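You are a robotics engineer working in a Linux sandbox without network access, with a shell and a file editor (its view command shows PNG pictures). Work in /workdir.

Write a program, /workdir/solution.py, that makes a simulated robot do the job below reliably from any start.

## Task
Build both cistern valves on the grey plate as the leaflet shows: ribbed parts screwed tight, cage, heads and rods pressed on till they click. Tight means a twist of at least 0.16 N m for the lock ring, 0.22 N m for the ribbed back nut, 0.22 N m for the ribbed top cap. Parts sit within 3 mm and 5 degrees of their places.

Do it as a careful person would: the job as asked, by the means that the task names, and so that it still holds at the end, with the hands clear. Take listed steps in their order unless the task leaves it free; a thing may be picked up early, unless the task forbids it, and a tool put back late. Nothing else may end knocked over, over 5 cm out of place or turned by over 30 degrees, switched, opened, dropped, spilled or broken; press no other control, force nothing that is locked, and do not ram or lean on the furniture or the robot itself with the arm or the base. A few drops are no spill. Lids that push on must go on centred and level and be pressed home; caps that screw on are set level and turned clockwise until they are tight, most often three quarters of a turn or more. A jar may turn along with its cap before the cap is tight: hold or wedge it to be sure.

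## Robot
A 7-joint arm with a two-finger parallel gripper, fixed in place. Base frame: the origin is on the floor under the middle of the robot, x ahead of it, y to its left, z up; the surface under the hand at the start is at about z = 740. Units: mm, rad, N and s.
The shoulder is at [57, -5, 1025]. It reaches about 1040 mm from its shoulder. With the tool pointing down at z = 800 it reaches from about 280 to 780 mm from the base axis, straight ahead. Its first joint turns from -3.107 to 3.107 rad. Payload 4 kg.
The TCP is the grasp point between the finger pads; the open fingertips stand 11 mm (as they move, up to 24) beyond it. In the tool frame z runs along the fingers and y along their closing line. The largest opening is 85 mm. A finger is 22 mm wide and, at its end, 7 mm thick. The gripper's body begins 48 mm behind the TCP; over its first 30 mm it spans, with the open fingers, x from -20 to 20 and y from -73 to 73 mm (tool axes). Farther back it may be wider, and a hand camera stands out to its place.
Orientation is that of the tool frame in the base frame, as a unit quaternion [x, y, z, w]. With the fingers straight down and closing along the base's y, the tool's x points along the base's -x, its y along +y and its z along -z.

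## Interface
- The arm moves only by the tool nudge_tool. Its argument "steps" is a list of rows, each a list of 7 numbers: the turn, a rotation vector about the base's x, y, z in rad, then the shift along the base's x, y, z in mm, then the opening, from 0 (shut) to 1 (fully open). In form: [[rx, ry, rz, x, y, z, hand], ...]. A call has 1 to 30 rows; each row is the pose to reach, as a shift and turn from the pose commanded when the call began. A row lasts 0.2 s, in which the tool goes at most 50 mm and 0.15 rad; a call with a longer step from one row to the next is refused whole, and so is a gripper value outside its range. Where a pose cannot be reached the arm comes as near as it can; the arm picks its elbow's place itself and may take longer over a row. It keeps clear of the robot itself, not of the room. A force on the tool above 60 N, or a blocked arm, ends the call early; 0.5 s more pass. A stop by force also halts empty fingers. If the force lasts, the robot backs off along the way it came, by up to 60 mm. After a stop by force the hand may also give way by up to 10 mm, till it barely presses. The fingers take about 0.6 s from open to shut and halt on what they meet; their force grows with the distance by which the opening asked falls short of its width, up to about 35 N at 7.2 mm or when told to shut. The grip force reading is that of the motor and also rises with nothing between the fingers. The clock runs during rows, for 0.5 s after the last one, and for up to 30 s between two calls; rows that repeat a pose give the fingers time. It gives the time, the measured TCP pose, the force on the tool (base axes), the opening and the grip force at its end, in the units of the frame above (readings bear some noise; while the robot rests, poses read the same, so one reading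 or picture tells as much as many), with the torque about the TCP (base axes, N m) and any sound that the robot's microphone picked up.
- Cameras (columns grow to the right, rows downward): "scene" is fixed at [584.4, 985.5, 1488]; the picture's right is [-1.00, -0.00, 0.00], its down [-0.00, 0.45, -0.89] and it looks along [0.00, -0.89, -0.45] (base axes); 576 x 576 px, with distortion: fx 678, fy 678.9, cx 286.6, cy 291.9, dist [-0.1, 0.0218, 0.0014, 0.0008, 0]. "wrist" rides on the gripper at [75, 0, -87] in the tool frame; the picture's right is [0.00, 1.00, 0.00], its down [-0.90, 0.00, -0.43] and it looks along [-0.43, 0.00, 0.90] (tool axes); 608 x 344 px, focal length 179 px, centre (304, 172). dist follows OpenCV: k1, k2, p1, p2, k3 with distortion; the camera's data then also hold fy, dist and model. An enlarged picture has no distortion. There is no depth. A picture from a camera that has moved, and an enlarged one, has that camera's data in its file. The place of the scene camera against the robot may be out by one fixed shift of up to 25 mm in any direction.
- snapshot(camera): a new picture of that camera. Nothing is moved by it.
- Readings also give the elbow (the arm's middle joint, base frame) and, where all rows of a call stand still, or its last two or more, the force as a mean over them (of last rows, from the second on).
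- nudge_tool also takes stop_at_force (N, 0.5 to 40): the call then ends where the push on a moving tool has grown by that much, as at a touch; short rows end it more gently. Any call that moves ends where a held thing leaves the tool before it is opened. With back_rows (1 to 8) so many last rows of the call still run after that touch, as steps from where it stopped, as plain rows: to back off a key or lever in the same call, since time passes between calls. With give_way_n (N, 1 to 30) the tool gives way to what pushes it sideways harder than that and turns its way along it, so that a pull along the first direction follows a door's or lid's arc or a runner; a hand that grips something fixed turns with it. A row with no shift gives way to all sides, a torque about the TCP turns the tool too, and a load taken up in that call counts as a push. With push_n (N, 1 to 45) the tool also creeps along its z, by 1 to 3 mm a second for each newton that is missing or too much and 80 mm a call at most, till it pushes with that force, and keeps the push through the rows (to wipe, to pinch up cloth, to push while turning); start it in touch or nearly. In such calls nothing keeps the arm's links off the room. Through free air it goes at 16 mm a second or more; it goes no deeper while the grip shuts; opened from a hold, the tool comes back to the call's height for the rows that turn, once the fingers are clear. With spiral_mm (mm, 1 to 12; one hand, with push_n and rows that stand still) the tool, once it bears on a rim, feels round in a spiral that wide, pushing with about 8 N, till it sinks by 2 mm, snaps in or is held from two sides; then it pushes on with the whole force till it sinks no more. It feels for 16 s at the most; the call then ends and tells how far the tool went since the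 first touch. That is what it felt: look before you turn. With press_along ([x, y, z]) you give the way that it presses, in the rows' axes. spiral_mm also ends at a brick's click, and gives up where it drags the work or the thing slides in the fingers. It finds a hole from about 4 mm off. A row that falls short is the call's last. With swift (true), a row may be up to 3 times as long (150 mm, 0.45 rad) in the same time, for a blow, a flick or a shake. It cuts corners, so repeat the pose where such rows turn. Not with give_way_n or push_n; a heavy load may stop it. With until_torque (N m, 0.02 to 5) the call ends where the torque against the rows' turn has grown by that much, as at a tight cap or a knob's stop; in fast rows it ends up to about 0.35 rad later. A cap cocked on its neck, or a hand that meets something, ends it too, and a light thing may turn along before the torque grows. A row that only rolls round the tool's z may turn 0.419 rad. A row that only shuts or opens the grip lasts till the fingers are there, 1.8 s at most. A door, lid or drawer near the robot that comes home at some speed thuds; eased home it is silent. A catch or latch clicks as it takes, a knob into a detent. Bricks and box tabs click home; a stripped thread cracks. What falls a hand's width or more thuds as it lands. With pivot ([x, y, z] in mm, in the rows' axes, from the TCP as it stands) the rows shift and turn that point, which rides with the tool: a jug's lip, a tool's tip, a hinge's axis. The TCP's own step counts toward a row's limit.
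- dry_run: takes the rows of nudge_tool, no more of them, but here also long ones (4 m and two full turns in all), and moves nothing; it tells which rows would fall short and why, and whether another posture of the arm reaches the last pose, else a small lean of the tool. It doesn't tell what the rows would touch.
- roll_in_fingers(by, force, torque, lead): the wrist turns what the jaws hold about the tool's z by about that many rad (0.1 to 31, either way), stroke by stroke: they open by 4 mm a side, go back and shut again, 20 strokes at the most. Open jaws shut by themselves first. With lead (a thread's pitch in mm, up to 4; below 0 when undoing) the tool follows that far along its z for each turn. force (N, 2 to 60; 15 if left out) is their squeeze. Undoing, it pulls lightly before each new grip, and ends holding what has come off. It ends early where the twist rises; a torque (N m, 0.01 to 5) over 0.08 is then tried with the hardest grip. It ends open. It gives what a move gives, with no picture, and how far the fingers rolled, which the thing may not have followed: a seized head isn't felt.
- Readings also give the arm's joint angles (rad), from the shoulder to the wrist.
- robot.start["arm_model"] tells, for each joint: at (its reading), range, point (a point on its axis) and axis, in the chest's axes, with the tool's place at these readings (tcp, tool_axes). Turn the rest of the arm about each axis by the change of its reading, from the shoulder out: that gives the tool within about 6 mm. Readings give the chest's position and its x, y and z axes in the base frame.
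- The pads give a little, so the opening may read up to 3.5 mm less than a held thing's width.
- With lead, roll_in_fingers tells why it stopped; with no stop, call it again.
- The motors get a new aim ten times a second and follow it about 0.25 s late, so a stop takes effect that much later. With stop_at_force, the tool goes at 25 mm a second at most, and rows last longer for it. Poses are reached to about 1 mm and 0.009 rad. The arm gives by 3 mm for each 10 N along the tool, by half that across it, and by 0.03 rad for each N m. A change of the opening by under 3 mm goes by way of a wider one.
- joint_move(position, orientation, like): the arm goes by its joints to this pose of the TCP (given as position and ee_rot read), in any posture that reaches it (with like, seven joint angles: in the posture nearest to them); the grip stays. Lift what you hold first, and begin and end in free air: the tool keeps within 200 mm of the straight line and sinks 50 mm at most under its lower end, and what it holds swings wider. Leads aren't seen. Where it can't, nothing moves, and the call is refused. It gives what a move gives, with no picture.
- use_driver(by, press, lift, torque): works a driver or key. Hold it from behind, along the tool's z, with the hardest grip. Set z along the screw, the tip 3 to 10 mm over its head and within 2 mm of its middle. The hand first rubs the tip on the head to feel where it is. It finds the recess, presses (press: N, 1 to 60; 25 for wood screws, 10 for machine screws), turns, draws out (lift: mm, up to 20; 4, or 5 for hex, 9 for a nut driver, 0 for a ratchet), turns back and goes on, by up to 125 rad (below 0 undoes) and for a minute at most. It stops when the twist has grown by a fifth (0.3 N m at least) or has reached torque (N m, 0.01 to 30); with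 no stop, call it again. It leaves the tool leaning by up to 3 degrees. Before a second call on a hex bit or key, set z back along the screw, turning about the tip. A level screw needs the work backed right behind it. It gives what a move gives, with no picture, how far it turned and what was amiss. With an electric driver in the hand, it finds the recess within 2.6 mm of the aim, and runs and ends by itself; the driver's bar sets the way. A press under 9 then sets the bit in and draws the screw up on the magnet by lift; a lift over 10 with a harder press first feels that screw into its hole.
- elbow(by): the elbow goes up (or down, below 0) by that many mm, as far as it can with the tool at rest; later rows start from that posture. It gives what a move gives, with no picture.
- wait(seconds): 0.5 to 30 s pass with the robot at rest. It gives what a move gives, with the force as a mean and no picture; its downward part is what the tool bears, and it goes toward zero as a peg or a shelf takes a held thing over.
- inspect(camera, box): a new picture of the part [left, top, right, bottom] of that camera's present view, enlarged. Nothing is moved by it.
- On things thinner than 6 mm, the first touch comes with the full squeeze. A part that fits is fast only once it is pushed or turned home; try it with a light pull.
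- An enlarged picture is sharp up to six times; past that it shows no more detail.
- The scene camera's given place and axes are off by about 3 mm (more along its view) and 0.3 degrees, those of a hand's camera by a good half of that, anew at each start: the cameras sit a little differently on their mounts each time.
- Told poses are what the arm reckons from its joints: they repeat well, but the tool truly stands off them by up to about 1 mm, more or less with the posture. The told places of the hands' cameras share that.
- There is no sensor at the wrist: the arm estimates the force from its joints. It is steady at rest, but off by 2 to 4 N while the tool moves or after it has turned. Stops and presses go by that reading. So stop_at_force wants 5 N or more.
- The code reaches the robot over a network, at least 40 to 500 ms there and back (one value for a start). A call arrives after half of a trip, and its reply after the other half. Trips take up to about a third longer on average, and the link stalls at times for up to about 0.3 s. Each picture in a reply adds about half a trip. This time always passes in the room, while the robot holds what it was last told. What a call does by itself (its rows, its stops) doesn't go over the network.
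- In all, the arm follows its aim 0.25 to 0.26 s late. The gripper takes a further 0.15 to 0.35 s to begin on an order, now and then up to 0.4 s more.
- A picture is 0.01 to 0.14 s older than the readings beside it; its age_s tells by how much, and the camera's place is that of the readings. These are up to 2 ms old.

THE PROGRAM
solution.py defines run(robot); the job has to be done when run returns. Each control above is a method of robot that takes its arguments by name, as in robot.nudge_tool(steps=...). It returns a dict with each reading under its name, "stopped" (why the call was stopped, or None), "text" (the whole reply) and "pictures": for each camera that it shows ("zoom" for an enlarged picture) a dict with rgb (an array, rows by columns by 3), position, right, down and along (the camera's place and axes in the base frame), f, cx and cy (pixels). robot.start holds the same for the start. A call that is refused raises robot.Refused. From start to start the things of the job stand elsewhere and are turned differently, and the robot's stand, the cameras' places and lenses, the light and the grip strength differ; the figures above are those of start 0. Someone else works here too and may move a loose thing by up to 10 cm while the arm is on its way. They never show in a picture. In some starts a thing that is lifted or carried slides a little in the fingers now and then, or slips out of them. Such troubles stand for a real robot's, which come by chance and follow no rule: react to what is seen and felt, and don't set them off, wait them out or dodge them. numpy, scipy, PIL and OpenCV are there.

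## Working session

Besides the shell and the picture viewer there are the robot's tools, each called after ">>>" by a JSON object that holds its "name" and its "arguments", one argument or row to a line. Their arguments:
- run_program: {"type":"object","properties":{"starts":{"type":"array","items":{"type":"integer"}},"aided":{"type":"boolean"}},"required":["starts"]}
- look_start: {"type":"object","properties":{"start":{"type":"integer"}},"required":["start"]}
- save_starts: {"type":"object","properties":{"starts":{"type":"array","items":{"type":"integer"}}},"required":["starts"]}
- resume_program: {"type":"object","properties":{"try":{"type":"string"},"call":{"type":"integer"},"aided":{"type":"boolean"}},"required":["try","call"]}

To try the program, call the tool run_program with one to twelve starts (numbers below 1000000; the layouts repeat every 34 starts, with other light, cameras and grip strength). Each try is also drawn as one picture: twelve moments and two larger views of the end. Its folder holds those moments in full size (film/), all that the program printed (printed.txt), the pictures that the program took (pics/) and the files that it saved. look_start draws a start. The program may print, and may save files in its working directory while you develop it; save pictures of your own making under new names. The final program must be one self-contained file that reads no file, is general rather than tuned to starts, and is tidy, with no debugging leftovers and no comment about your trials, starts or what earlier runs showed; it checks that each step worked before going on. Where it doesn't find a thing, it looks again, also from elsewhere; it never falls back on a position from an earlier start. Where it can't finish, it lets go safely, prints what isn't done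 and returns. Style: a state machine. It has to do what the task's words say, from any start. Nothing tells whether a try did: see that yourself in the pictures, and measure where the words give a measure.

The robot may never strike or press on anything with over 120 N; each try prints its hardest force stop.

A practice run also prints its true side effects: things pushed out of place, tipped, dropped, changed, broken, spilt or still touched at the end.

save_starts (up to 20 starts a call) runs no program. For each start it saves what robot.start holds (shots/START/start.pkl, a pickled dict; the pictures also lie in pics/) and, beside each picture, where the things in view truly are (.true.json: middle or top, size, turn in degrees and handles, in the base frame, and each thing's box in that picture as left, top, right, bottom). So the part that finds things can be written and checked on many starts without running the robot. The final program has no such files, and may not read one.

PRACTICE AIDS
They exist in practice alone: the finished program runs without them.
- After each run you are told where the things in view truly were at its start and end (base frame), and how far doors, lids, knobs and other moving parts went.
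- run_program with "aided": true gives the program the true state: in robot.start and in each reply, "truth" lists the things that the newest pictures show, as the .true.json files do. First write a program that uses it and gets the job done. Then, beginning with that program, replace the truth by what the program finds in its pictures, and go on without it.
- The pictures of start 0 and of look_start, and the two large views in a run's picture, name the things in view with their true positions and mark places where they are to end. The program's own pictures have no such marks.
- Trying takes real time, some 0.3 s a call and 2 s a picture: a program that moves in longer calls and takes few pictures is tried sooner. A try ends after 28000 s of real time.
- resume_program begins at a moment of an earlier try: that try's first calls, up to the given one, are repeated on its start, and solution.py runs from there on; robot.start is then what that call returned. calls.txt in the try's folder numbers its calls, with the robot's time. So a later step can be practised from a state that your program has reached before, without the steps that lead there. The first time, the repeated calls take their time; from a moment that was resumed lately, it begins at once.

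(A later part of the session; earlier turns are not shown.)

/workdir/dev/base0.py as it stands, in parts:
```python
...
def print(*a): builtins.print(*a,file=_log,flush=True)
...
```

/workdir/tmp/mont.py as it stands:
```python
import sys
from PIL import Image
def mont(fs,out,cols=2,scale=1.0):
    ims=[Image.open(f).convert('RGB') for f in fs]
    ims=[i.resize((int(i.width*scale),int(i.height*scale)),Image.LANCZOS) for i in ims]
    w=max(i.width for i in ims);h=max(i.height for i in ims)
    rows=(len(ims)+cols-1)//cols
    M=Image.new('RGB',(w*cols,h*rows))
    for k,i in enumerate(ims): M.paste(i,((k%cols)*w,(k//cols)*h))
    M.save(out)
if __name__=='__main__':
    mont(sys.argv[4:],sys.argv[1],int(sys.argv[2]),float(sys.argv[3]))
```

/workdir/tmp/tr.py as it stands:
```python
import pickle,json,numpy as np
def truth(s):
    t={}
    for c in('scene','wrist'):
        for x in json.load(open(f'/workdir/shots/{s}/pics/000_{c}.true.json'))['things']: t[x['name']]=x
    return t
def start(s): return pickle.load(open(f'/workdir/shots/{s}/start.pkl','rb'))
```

View /workdir/tmp/a.png

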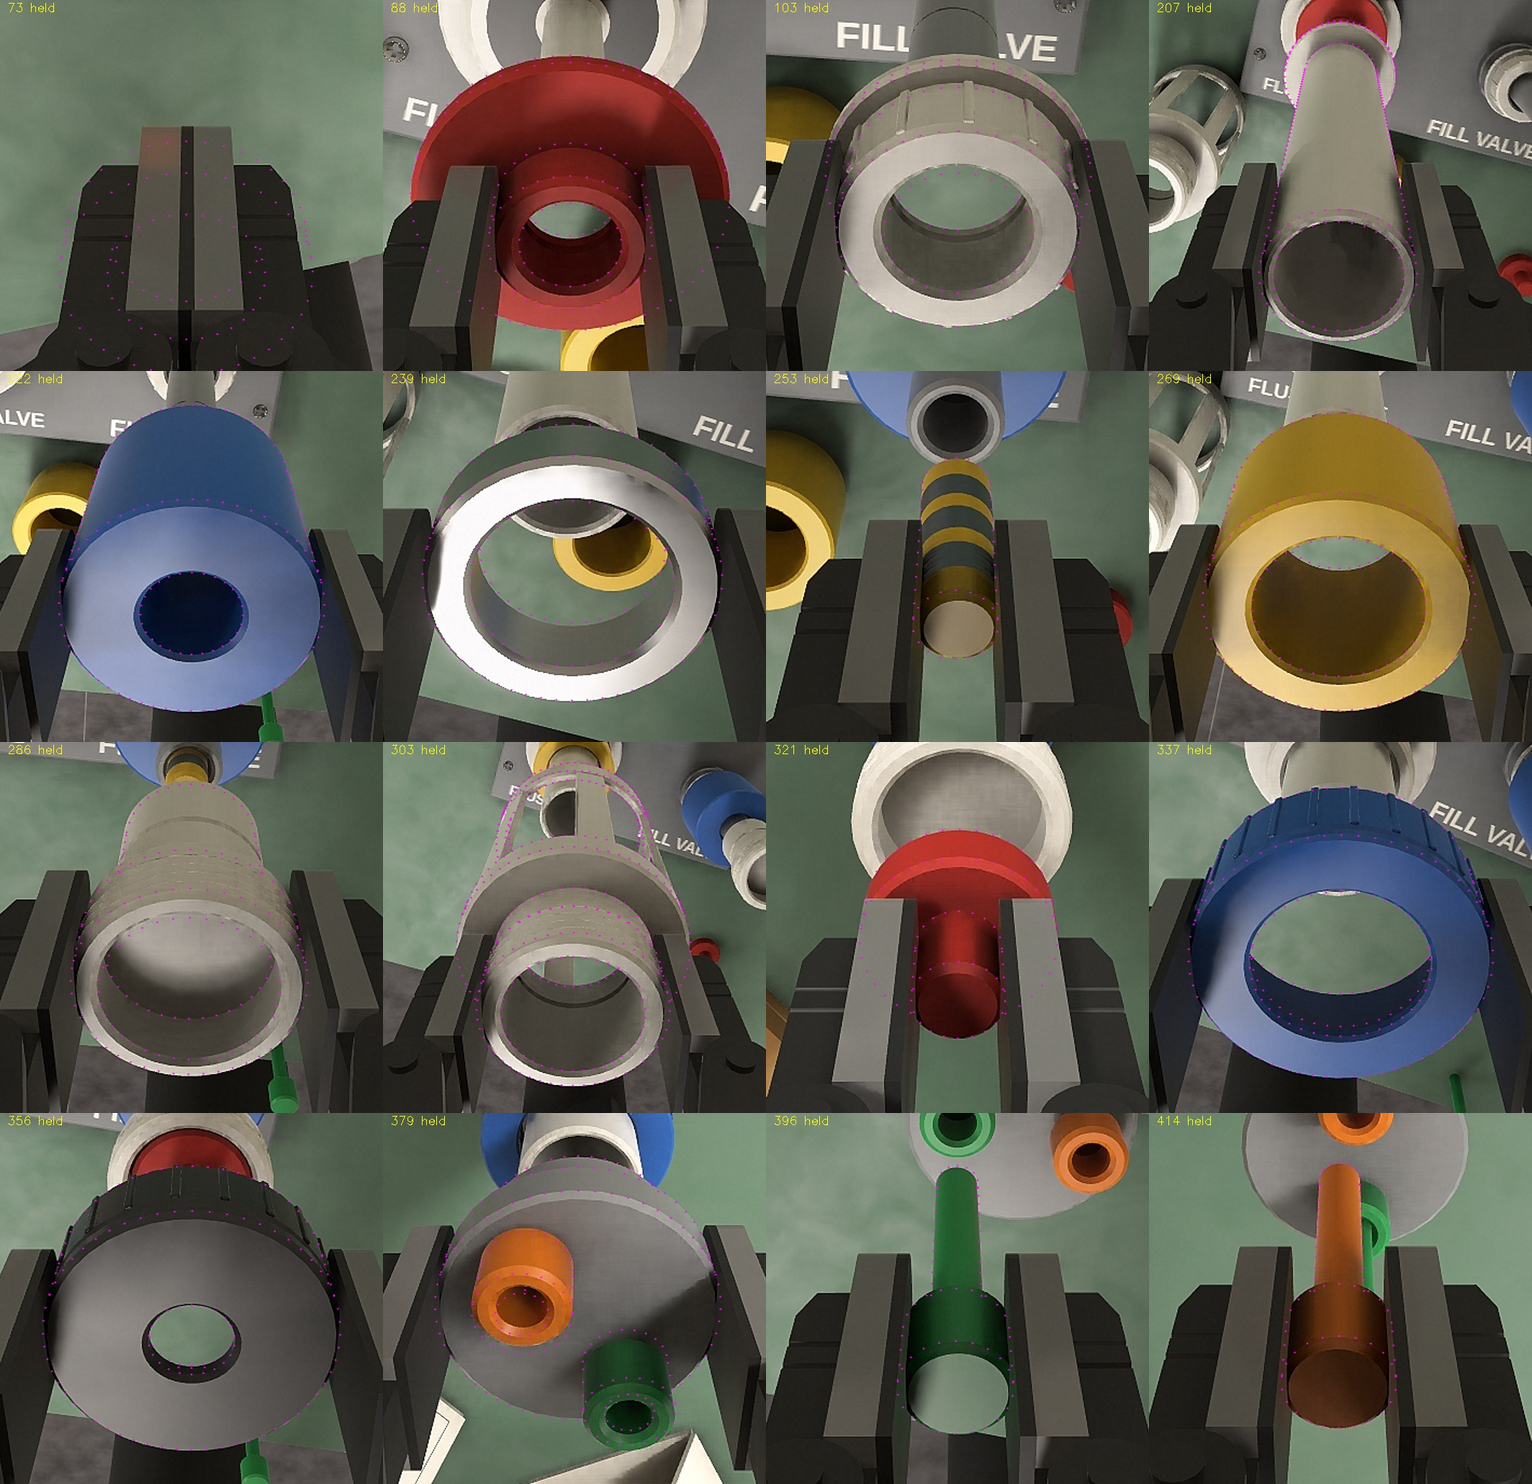

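View /workdir/tmp/b.png

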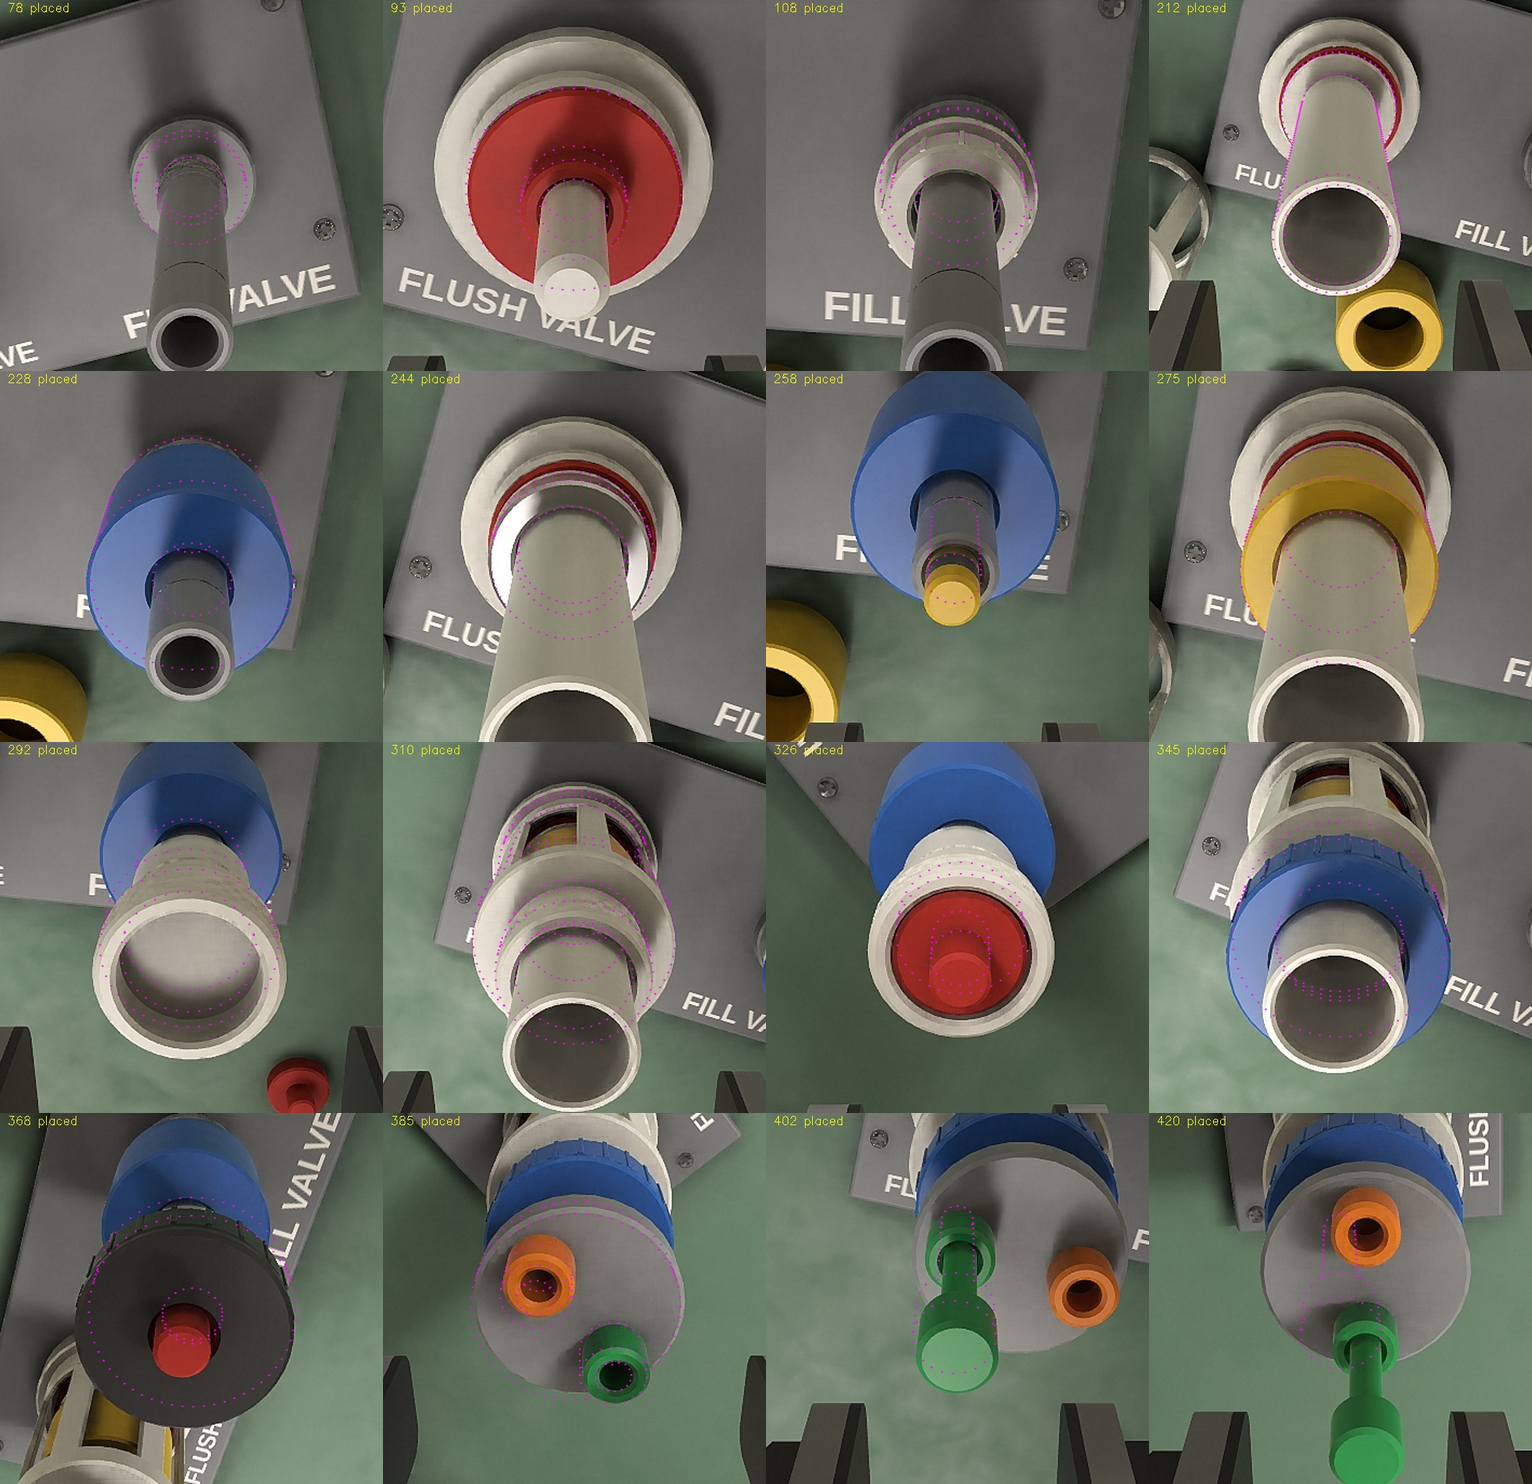

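```bash
cd /workdir && cat runs/*/log.txt | grep -o "'heard': '[^']*'" | sort | uniq -c; cat runs/*/log.txt | grep -o "stopped in row [0-9]*: [^{]*" | sed 's/row [0-9]*/row N/' | sort | uniq -c | cut -c1-260; cd tmp; python3 -c "
from tr import *
for s in range(20):
    T=truth(s); st=start(s); c=np.array(st['pictures']['scene']['position'])
    b=[np.arctan2(t['centre'][1],t['centre'][0]-60) for n,t in T.items() if 'leaf' not in n and 'stand' not in n and 'card' not in n]
    print(s,'cam r %.0f b %.2f z %.0f'%(np.hypot(c[0]-60,c[1]),np.arctan2(c[1],c[0]-60),c[2]),'parts %.2f %.2f'%(min(b),max(b)),st['position'],st['chest position'],len(T))
print(list(T))
"; cd ..; tmp/L 008_start6 286 291 220;  tmp/L 008_start6 379 384 220; tmp/L 008_start6 397 401 220
```

```text
     33 'heard': 'pop'
     40 'heard': 'snap'
      1 'heard': 'thud'
      1 stopped in row N:  None 0 0.21
      1 stopped in row N:  None 0 0.23
      4 stopped in row N:  None 0 120.00
      1 stopped in row N:  None 1 117.00
      1 stopped in row N:  None yaw -159.00 tilt 0 24.00
      1 stopped in row N:  None yaw -160.00 tilt 0 24.00
      1 stopped in row N:  pop
      1 stopped in row N: None 0 0.21
      1 stopped in row N: None 0 121.00
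      1 stopped in row N: None 2 0.23
      1 stopped in row N: None 5 116.00
      1 stopped in row N: None 7 115.00
      1 stopped in row N: the arm was blocked;  None 12 [496.0, -351.0, 903.0]
      2 stopped in row N: the arm was blocked; the commanded pose is now the measured one 
     25 stopped in row N: the force on the tool changed by as much as was asked; the commanded pose now lies on the row's line, as far along as the tool got 
      1 stopped in row N: the force on the tool passed its limit at 64 N (the readings are from after the stop); the commanded pose is now the measured one 
      1 stopped in row N: the held thing left t None 2 [491.0, -359.0, 901.0]
     14 stopped in row N: the held thing left the tool; the commanded pose is now the measured one 
     12 stopped in row N: the torque grew by the amount asked; the commanded pose is now the measured one 
0 cam r 1116 b 1.08 z 1488 parts -1.35 0.04 [298.9, -302.4, 1144.1] [0.2, -0.1, 1024.9] 16
1 cam r 834 b 2.61 z 1312 parts 0.32 1.61 [226.6, 400.3, 1040.0] [-0.0, 0.1, 1024.7] 16
2 cam r 660 b -1.31 z 1443 parts -1.27 0.09 [456.1, 63.3, 1040.4] [-0.1, -0.1, 1024.7] 16
3 cam r 1311 b 1.10 z 1287 parts -1.28 0.16 [433.7, -153.5, 1109.2] [-0.1, -0.1, 1024.7] 16
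4 cam r 642 b -1.57 z 1283 parts -1.68 -0.14 [390.1, -244.0, 1122.8] [-0.1, 0.1, 1024.9] 16
5 cam r 621 b -2.76 z 1204 parts -1.46 -0.08 [299.9, -321.9, 1067.2] [0.2, -0.3, 1024.6] 16
6 cam r 899 b 0.79 z 1288 parts -1.38 0.05 [276.4, -367.9, 1066.7] [0.0, 0.2, 1024.9] 16
7 cam r 1285 b 1.03 z 1228 parts -1.27 0.06 [436.2, -324.0, 1048.1] [-0.1, 0.2, 1024.8] 16
8 cam r 504 b -2.54 z 1344 parts -1.20 0.15 [454.8, 69.3, 1096.9] [0.1, -0.1, 1024.8] 16
9 cam r 931 b 0.86 z 1332 parts -1.05 0.13 [310.8, -331.8, 1074.8] [-0.0, 0.0, 1024.9] 16
10 cam r 774 b 1.14 z 1288 parts -1.48 0.20 [255.6, -276.0, 1145.9] [0.1, -0.0, 1024.9] 16
11 cam r 1224 b 0.81 z 1335 parts -1.41 -0.05 [500.8, -90.4, 1060.7] [0.0, 0.0, 1024.7] 16
12 cam r 1113 b 0.97 z 1398 parts -1.37 0.06 [495.9, -71.7, 1038.4] [-0.0, 0.1, 1024.8] 16
13 cam r 657 b 2.55 z 1322 parts -0.15 1.43 [169.4, 335.8, 1147.0] [-0.1, 0.1, 1024.6] 16
14 cam r 602 b 2.58 z 1221 parts -0.05 1.33 [125.0, 443.1, 1044.4] [-0.0, 0.1, 1024.8] 16
15 cam r 925 b 1.07 z 1338 parts -1.33 0.18 [435.0, -148.1, 1098.5] [-0.1, -0.0, 1024.8] 16
16 cam r 626 b -2.60 z 1348 parts -1.33 0.10 [293.4, -368.8, 1048.4] [0.0, -0.0, 1025.0] 16
17 cam r 1234 b 0.98 z 1337 parts -1.22 0.01 [457.3, 51.6, 1077.1] [-0.2, -0.0, 1024.7] 16
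18 cam r 822 b 2.43 z 1276 parts 0.04 1.39 [197.8, 415.1, 1047.2] [0.0, -0.1, 1024.7] 16
19 cam r 635 b -1.58 z 1444 parts -1.34 0.04 [450.5, -92.6, 1110.1] [0.0, 0.2, 1024.8] 16
['flush seal', 'overflow pipe', 'weight ring', 'yellow float', 'rubber washer', 'blue float', 'inlet filter', 'diaphragm plug', 'valve cage', 'lock ring', 'rod head', 'green push rod', 'orange push rod', 'ribbed back nut', 'inlet head', 'ribbed top cap']
286 held [-0.05  0.12  0.  ] 0.38 free [ 1.78  0.23 -2.27] [-0.08 -0.82  0.01] 0.53
287   > nudge {n:4,last:[-0,0,-0,0.11,0.06,-17.0,0.0]} [491.8,-358.1,947.1] F [0.3,1.8,0.0] T [-0.08,0.16,0.08] w 36.80 q3,6,7 [0,1.27,0.02] t 690.00  {stops so far:1,the hardest at 64 N}
287 truth ([491.0,-358.0,920.0],foot,156.0,yaw,173.0,tilt,0,{})
288   > nudge {saf:7,n:23,last:[0,0,0,0,0,-63.0,0.0]} [491.9,-357.8,913.4] F [1.5,0.4,-0.2] T [-0.08,0.17,0.01] w 36.80 q3,6,7 [0,1.18,0.02] t 693.90 STOP15 {stops so far:1,the hardest at 64 N,stopped in row 15:"the forc
288 insert foot 122.30 entry 148.00 home 105
289   > nudge {push_n:30,n:8,last:[0,0,0,0,0,0,0.0]} [492.2,-357.9,908.1] F [-5.93,5.08,21.38] T [0.09,0.1,-0.08] w 36.80 q3,6,7 [0,1.15,0.02] t 696.50  {heard:snap,stops so far:1,the hardest at 64 N}
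289 pressed foot 116.99 695,0.707,0.002,1.281,-0.003,1.148,0.019]
290   > nudge {n:1,last:[0,0,0,0,0,0,0.58]} [492.3,-357.9,908.3] F [-0.59,0.38,-0.36] T [-0.14,-0.05,-0.03] w 49.60 q3,6,7 [0,1.15,0.02] t 698.90  {stops so far:1,the hardest at 64 N}
291   > nudge {n:6,last:[0,0,0,0,0,70,0.58]} [491.8,-357.9,958.0] F [0,-0.7,0.6] T [0.03,-0.02,-0.21] w 49.60 q3,6,7 [0.01,1.29,0.02] t 701.00  {stops so far:1,the hardest at 64 N}
379 held [0.2  0.33 0.  ] 0.46 free [-1.11  0.75  1.41] [-1.24 -1.73  1.16] 0.51
380   > nudge {n:4,last:[-0,-0,0,0.23,-0.31,-17.0,0.0]} [565.5,-282.9,948.9] F [-0.4,0.6,-1.9] T [-0.07,-0.06,0.18] w 48.40 q3,6,7 [0.03,1.3,-2.52] t 1064.70  {stops so far:1,the hardest at 64 N}
380 truth ([565.0,-283.0,937.0],foot,179.0,yaw,-138.0,tilt,0,{})
381   > nudge {saf:7,n:13,last:[0,0,0,0,0,-35.3,0.0]} [565.4,-283.2,932.3] F [-0.4,0.4,0.7] T [-0.13,-0.01,0.02] w 48.40 q3,6,7 [0.04,1.26,-2.52] t 1067.20 STOP8 {stops so far:1,the hardest at 64 N,stopped in row 8:"the 
381 insert foot 162.70 entry 171.00 home 156
382   > nudge {push_n:30,n:8,last:[0,0,0,0,0,0,0.0]} [567.9,-283.8,926.6] F [-3.09,2.63,20.57] T [0.08,0.13,-0.04] w 48.00 q3,6,7 [0.04,1.22,-2.51] t 1069.80  {heard:snap,stops so far:1,the hardest at 64 N}
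382 pressed foot 157.00 
383   > nudge {n:1,last:[0,0,0,0,0,0,0.72]} [568.2,-283.8,927.0] F [-1.29,-0.14,0.56] T [-0.02,-0.12,-0.06] w 60.80 q3,6,7 [0.04,1.23,-2.51] t 1072.20  {stops so far:1,the hardest at 64 N}
384   > nudge {n:6,last:[0,0,0,0,0,70,0.72]} [565.3,-283.5,975.1] F [-0.2,1.1,0.6] T [-0.14,0.07,-0.07] w 60.80 q3,6,7 [0.06,1.37,-2.51] t 1074.30  {stops so far:1,the hardest at 64 N}
397   > nudge {n:4,last:[-0,0,-0,0.48,0.15,-17.0,0.0]} [576.7,-274.8,1004.4] F [0.5,0.7,-0.3] T [-0.13,-0.24,0.24] w 13.70 q3,6,7 [-0.02,1.48,-0.07] t 1105.80  {stops so far:1,the hardest at 64 N}
397 truth ([576.0,-274.0,969.0],foot,201.0,yaw,92.0,tilt,1,{})
398   > nudge {saf:7,n:13,last:[0,0,0,0,0,-33.2,0.0]} [577.2,-274.6,984.2] F [1.4,-0.5,0.2] T [0.21,0.19,0.01] w 13.70 q3,6,7 [-0.02,1.42,-0.07] t 1108.90 STOP11 {heard:snap,stops so far:1,the hardest at 64 N,stopped in 
398 insert foot 181.00 entry 193.00 home 180
399   > nudge {push_n:30,n:8,last:[0,0,0,0,0,0,0.0]} [579.7,-275.0,983.3] F [-1.37,1.33,22.76] T [0.13,0.08,-0.11] w 13.70 q3,6,7 [-0.02,1.37,-0.07] t 1111.50  {stops so far:1,the hardest at 64 N}
399 pressed foot 180.11 
400   > nudge {n:1,last:[0,0,0,0,0,0,0.31]} [580.2,-274.7,982.8] F [-0.23,-0.01,0.65] T [0.14,0.1,-0.12] w 26.40 q3,6,7 [-0.02,1.38,-0.07] t 1113.70  {stops so far:1,the hardest at 64 N}
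401   > nudge {n:6,last:[0,0,0,0,0,70,0.31]} [576.6,-275.0,1031.4] F [0.6,0.1,0.5] T [0.01,0.26,-0.18] w 26.40 q3,6,7 [-0.01,1.54,-0.07] t 1115.90  {stops so far:1,the hardest at 64 N}
```

```bash
cd /workdir && grep RES runs/026_start74/log.txt | cut -c1-190 | head -60; grep RES runs/025_start40/log.txt | cut -c1-210 | head -20
```

```text
46 RES resnap 2 turned [0. 0.] rel 211.00 F [-0.32 -0.77  0.3 ] Tz -0.06 70.40 p [ -0.49   0.18 105.7 ]  None
47 RES --- A
50 RES ledge turned [0. 0.] rel 211.00 F [-0.8  0.3  2. ] Tz -0.03 55.70 p [  0.01  -0.02 110.7 ]  None
51 RES shut turned [0. 0.] rel 211.00 F [-1.98 -0.45  4.18] Tz -0.07 51.50 p [ -0.19  -0.52 111.8 ]  pop
53 RES twist turned [-20. -20.] rel 211.00 F [-0.7 -0.1  5. ] Tz 0.08 51.50 p [  0.61  -0.12 111.9 ]  None
54 RES open turned [0. 0.] rel 211.00 F [ 0.29 -0.15 -1.18] Tz -0.09 55.70 p [  0.41   0.18 111.9 ]  None
57 RES back turned [0. 0.] rel 211.00 F [ 0.9 -0.1 -0.5] Tz -0.12 65.50 p [ -0.09   0.18 122.2 ]  None
63 RES resnap 2 turned [0. 0.] rel 211.00 F [-0.22  0.73 -0.75] Tz -0.02 69.90 p [ -0.59  -0.12 106.3 ]  None
64 RES --- A
67 RES ledge turned [0. 0.] rel 211.00 F [-0.8  0.   3.8] Tz 0.00 55.70 p [ -0.19  -0.12 110.5 ]  None
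68 RES shut turned [0. 0.] rel 211.00 F [0.1  0.13 4.52] Tz 0.01 51.50 p [  0.01  -0.12 111.9 ]  None
70 RES twist turned [-17.  -7.] rel 201.00 F [-2.8  1.   4.7] Tz 0.19 51.30 p [ -0.09   0.28 112.  ]  None
71 RES open turned [0. 0.] rel 201.00 F [-1.58  0.51 -0.48] Tz -0.03 55.90 p [ -0.19   0.38 111.9 ]  None
74 RES back turned [0. 0.] rel 201.00 F [-0.2  0.7 -1.5] Tz -0.05 66.00 p [  0.41   0.08 122.3 ]  None
74 RES --- A
77 RES ledge turned [0. 0.] rel 201.00 F [-1.7  2.4  3.6] Tz -0.10 55.20 p [  0.21   0.38 110.6 ]  None
78 RES shut turned [0. 0.] rel 201.00 F [-1.76  1.19  4.21] Tz 0.04 50.80 p [  0.41  -0.12 111.8 ]  pop
80 RES twist turned [-20. -20.] rel 201.00 F [-1.1 -0.2  4.9] Tz -0.04 50.80 p [  0.41  -0.32 111.8 ]  None
81 RES open turned [0. 0.] rel 201.00 F [-0.88  0.41 -0.17] Tz -0.06 55.90 p [  0.21  -0.22 111.7 ]  None
84 RES back turned [0. 0.] rel 201.00 F [-0.8 -0.1 -0.4] Tz -0.07 66.00 p [ -0.19  -0.02 122.  ]  None
88 RES resnap 0 turned [0. 0.] rel 201.00 F [-0.45  0.72 -0.03] Tz -0.13 69.70 p [ -0.29  -0.02 106.  ]  None
89 RES --- B
92 RES shut turned [0. 0.] rel 201.00 F [-1.21  0.5  -1.32] Tz 0.06 52.00 p [ -0.49   0.18 121.9 ]  pop
92 RES grip 8.20
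94 RES twist turned [-20. -20.] rel 201.00 F [-0.3  0.9 -0.5] Tz -0.05 52.00 p [ -0.19  -0.12 121.9 ]  None
95 RES open turned [0. 0.] rel 201.00 F [-0.4   0.88 -0.66] Tz -0.06 55.70 p [ -0.19  -0.12 121.9 ]  None
98 RES back turned [0. 0.] rel 201.00 F [-0.6  0.4 -0.1] Tz 0.04 66.50 p [  0.01  -0.12 122.1 ]  None
102 RES resnap 0 turned [0. 0.] rel 201.00 F [-0.04  0.32 -0.2 ] Tz -0.05 70.40 p [ -0.39  -0.02 106.6 ]  None
103 RES --- B
106 RES shut turned [0. 0.] rel 201.00 F [-0.64 -0.34 -1.09] Tz -0.08 51.30 p [  0.01   0.28 122.  ]  pop
106 RES grip 5.60
108 RES twist turned [-20. -20.] rel 201.00 F [ 0.3  1.1 -0.3] Tz 0.03 51.30 p [ -0.49  -0.02 121.7 ]  None
109 RES open turned [0. 0.] rel 201.00 F [ 0.25  1.15 -0.44] Tz 0.03 55.90 p [ -0.49  -0.12 121.7 ]  None
112 RES back turned [0. 0.] rel 201.00 F [ 0.1  0.6 -0.5] Tz 0.02 66.00 p [ -0.29  -0.42 122.  ]  None
118 RES resnap 2 turned [0. 0.] rel 201.00 F [-0.73  0.52  1.02] Tz -0.02 70.40 p [ -0.09  -0.02 106.5 ]  None
119 RES --- B
122 RES shut turned [0. 0.] rel 201.00 F [-0.45  0.48 -1.1 ] Tz -0.01 51.30 p [  0.11  -0.22 121.5 ]  None
122 RES grip 3.60
124 RES twist turned [-2. -1.] rel 200.00 F [-0.1  1.3 -0.5] Tz 0.01 51.50 p [  0.21  -0.22 121.5 ]  None
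125 RES open turned [0. 0.] rel 200.00 F [-0.62  1.26 -0.63] Tz -0.13 55.90 p [  0.31  -0.22 121.5 ]  None
128 RES back turned [0. 0.] rel 200.00 F [-0.5  0.6 -1.1] Tz 0.07 66.00 p [ -0.09  -0.42 122.1 ]  None
128 RES --- B
131 RES shut turned [0. 0.] rel 200.00 F [-0.9   0.41 -0.96] Tz 0.01 50.80 p [  0.01  -0.22 121.9 ]  None
131 RES grip 4.80
133 RES twist turned [-3. -3.] rel 200.00 F [-0.2  0.4 -0.7] Tz 0.21 51.50 p [  0.11  -0.12 121.6 ]  None
134 RES open turned [0. 0.] rel 200.00 F [-0.45  0.47 -0.55] Tz -0.01 56.40 p [  0.11  -0.12 121.6 ]  None
137 RES back turned [0. 0.] rel 200.00 F [-1.4  0.8 -1. ] Tz -0.03 66.50 p [  0.01  -0.32 121.8 ]  None
137 RES --- C
140 RES shut turned [0. 0.] rel 200.00 F [-1.55  0.93 -1.13] Tz 0.00 50.40 p [  0.11  -0.22 122.1 ]  None
140 RES grip 8.00
142 RES twist turned [-5. -5.] rel 200.00 F [0.1 1.5 0.2] Tz -0.11 52.00 p [  0.01   0.08 121.9 ]  pop
143 RES open turned [0. 0.] rel 200.00 F [0.02 1.24 0.28] Tz -0.08 56.40 p [  0.31  -0.32 121.8 ]  None
146 RES back turned [0. 0.] rel 200.00 F [-1.3  0.9 -0.8] Tz -0.03 66.50 p [ -0.49   0.38 122.4 ]  None
150 RES resnap 0 turned [0. 0.] rel 200.00 F [-2.59  1.25  1.37] Tz -0.07 69.70 p [  0.41   0.28 105.6 ]  None
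151 RES --- C
154 RES shut turned [0. 0.] rel 200.00 F [-0.6   2.42 -0.84] Tz -0.02 51.30 p [ -0.49   0.08 122.  ]  None
154 RES grip 10.40
156 RES twist turned [-4. -5.] rel 201.00 F [ 0.   1.1 -1.3] Tz 0.14 52.00 p [  0.11   0.28 121.6 ]  None
157 RES open turned [0. 0.] rel 201.00 F [-0.18  1.15 -1.02] Tz -0.02 56.40 p [  0.11   0.28 121.6 ]  None
160 RES back turned [0. 0.] rel 201.00 F [-1.1  1.4 -0.1] Tz -0.06 66.50 p [  0.01   0.18 121.6 ]  None
80 RES side 10 0.12 turned [-34. -27.] rel 208.00 F [0.59 9.64 0.2 ] T [ 0.49  0.1  -0.28] 48.00 dp [ 0.7  -6.03 -0.39]  None 6 [494.0, -355.0, 901.0]
83 RES    free turned [1. 0.] rel 209.00 F [1.08 1.14 2.05] T [ 0.61  0.06 -0.03] 65.90 dp [-0.18  1.06 -0.09]  None 1 [491.0, -358.0, 901.0]
89 RES side 16 0.12 turned [-35. -34.] rel 208.00 F [ 1.92 15.16  0.3 ] T [ 0.34  0.   -0.06] 48.00 dp [ 0.29 -6.21 -0.09]  None 6 [494.0, -354.0, 901.0]
92 RES    free turned [0. 0.] rel 208.00 F [2.12 0.26 0.87] T [ 0.53 -0.14 -0.08] 65.50 dp [0.09 1.23 0.61]  None 1 [491.0, -358.0, 901.0]
98 RES side 16 0.16 turned [-35. -30.] rel 203.00 F [ 2.87 14.9   0.8 ] T [ 0.75  0.16 -0.09] 47.20 dp [ 0.61 -6.61 -0.09]  None 7 [495.0, -355.0, 901.0]
101 RES    free turned [-1. -1.] rel 203.00 F [1.83 0.95 1.47] T [ 0.59  0.07 -0.02] 65.90 dp [-0.19 -0.36 -0.39]  None 1 [491.0, -357.0, 901.0]
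107 RES side 22 0.14 turned [-32. -31.] rel 202.00 F [ 2.25 22.3   1.3 ] T [ 0.7   0.06 -0.21] 46.80 dp [ 1.26 -6.76 -0.79]  None 7 [495.0, -354.0, 901.0]
110 RES    free turned [0. 0.] rel 202.00 F [1.49 1.86 1.17] T [ 0.52  0.18 -0.07] 65.50 dp [0.21 0.74 0.21]  None 1 [491.0, -358.0, 902.0]
116 RES side 22 0.18 turned [-29. -29.] rel 202.00 F [ 3.23 22.39  0.2 ] T [ 0.48 -0.08 -0.4 ] 47.20 dp [ 1.59 -7.93 -0.09]  None 8 [495.0, -353.0, 902.0]
119 RES    free turned [0. 1.] rel 201.00 F [2.26 1.8  0.8 ] T [ 0.57 -0.    0.18] 65.90 dp [-0.7   0.59  0.01]  None 2 [490.0, -357.0, 902.0]
125 RES side 28 0.16 turned [-30. -29.] rel 200.00 F [ 5.17 27.54  1.  ] T [ 0.12 -0.09 -0.23] 46.80 dp [ 2.21 -7.81  0.01]  None 9 [495.0, -352.0, 902.0]
128 RES    free turned [0. 0.] rel 200.00 F [1.6  1.88 0.65] T [ 0.68 -0.09  0.03] 65.50 dp [0.35 0.76 0.31]  None 2 [490.0, -357.0, 903.0]
134 RES side 28 0.2 turned [-1.  0.] rel 199.00 F [ 5.59 28.36  0.2 ] T [ 0.66 -0.27 -0.62] 46.80 dp [ 1.85 -9.19 -0.09]  None 11 [495.0, -351.0, 902.0]
137 RES    free turned [0. 0.] rel 199.00 F [2.31 1.91 0.41] T [0.56 0.04 0.05] 65.50 dp [-0.3   1.55  0.01]  None 3 [489.0, -357.0, 903.0]
143 RES side 34 0.2 turned [0. 1.] rel 198.00 F [ 6.38 34.33  0.1 ] T [ 0.3  -0.04 -0.78] 46.80 dp [ 2.69 -9.89 -0.49]  None 12 [496.0, -351.0, 902.0]
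146 RES    free turned [0. 0.] rel 198.00 F [1.64 1.91 0.93] T [0.31 0.07 0.1 ] 65.50 dp [-0.56  0.6   0.21]  None 2 [490.0, -357.0, 904.0]
152 RES side 40 0.2 turned [0. 1.] rel 197.00 F [2.36 5.19 0.6 ] T [ 1.14 -0.06 -0.29] 46.80 dp [  4.15 -10.32  -1.89] stopped in row 27: the arm was blocked;  None 12 [496.0, -351.0, 903.0]
155 RES    free turned [-1. -1.] rel 197.00 F [1.62 0.27 0.44] T [ 0.29 -0.1   0.02] 65.50 dp [ 2.23  1.14 -3.09]  None 2 [490.0, -356.0, 904.0]
```

```bash
cd /workdir && ls runs/006_start1/film | head -20; python3 tmp/mont.py tmp/a.png 4 0.66 shots/1/pics/000_scene.png shots/13/pics/000_scene.png shots/14/pics/000_scene.png shots/19/pics/000_scene.png shots/4/pics/000_scene.png shots/18/pics/000_scene.png shots/16/pics/000_scene.png shots/17/pics/000_scene.png
```

```text
00_0s.png
01_0s.png
02_6s.png
03_6s.png
04_6s.png
05_12s.png
06_12s.png
07_18s.png
08_18s.png
09_18s.png
10_23s.png
11_23s.png
```

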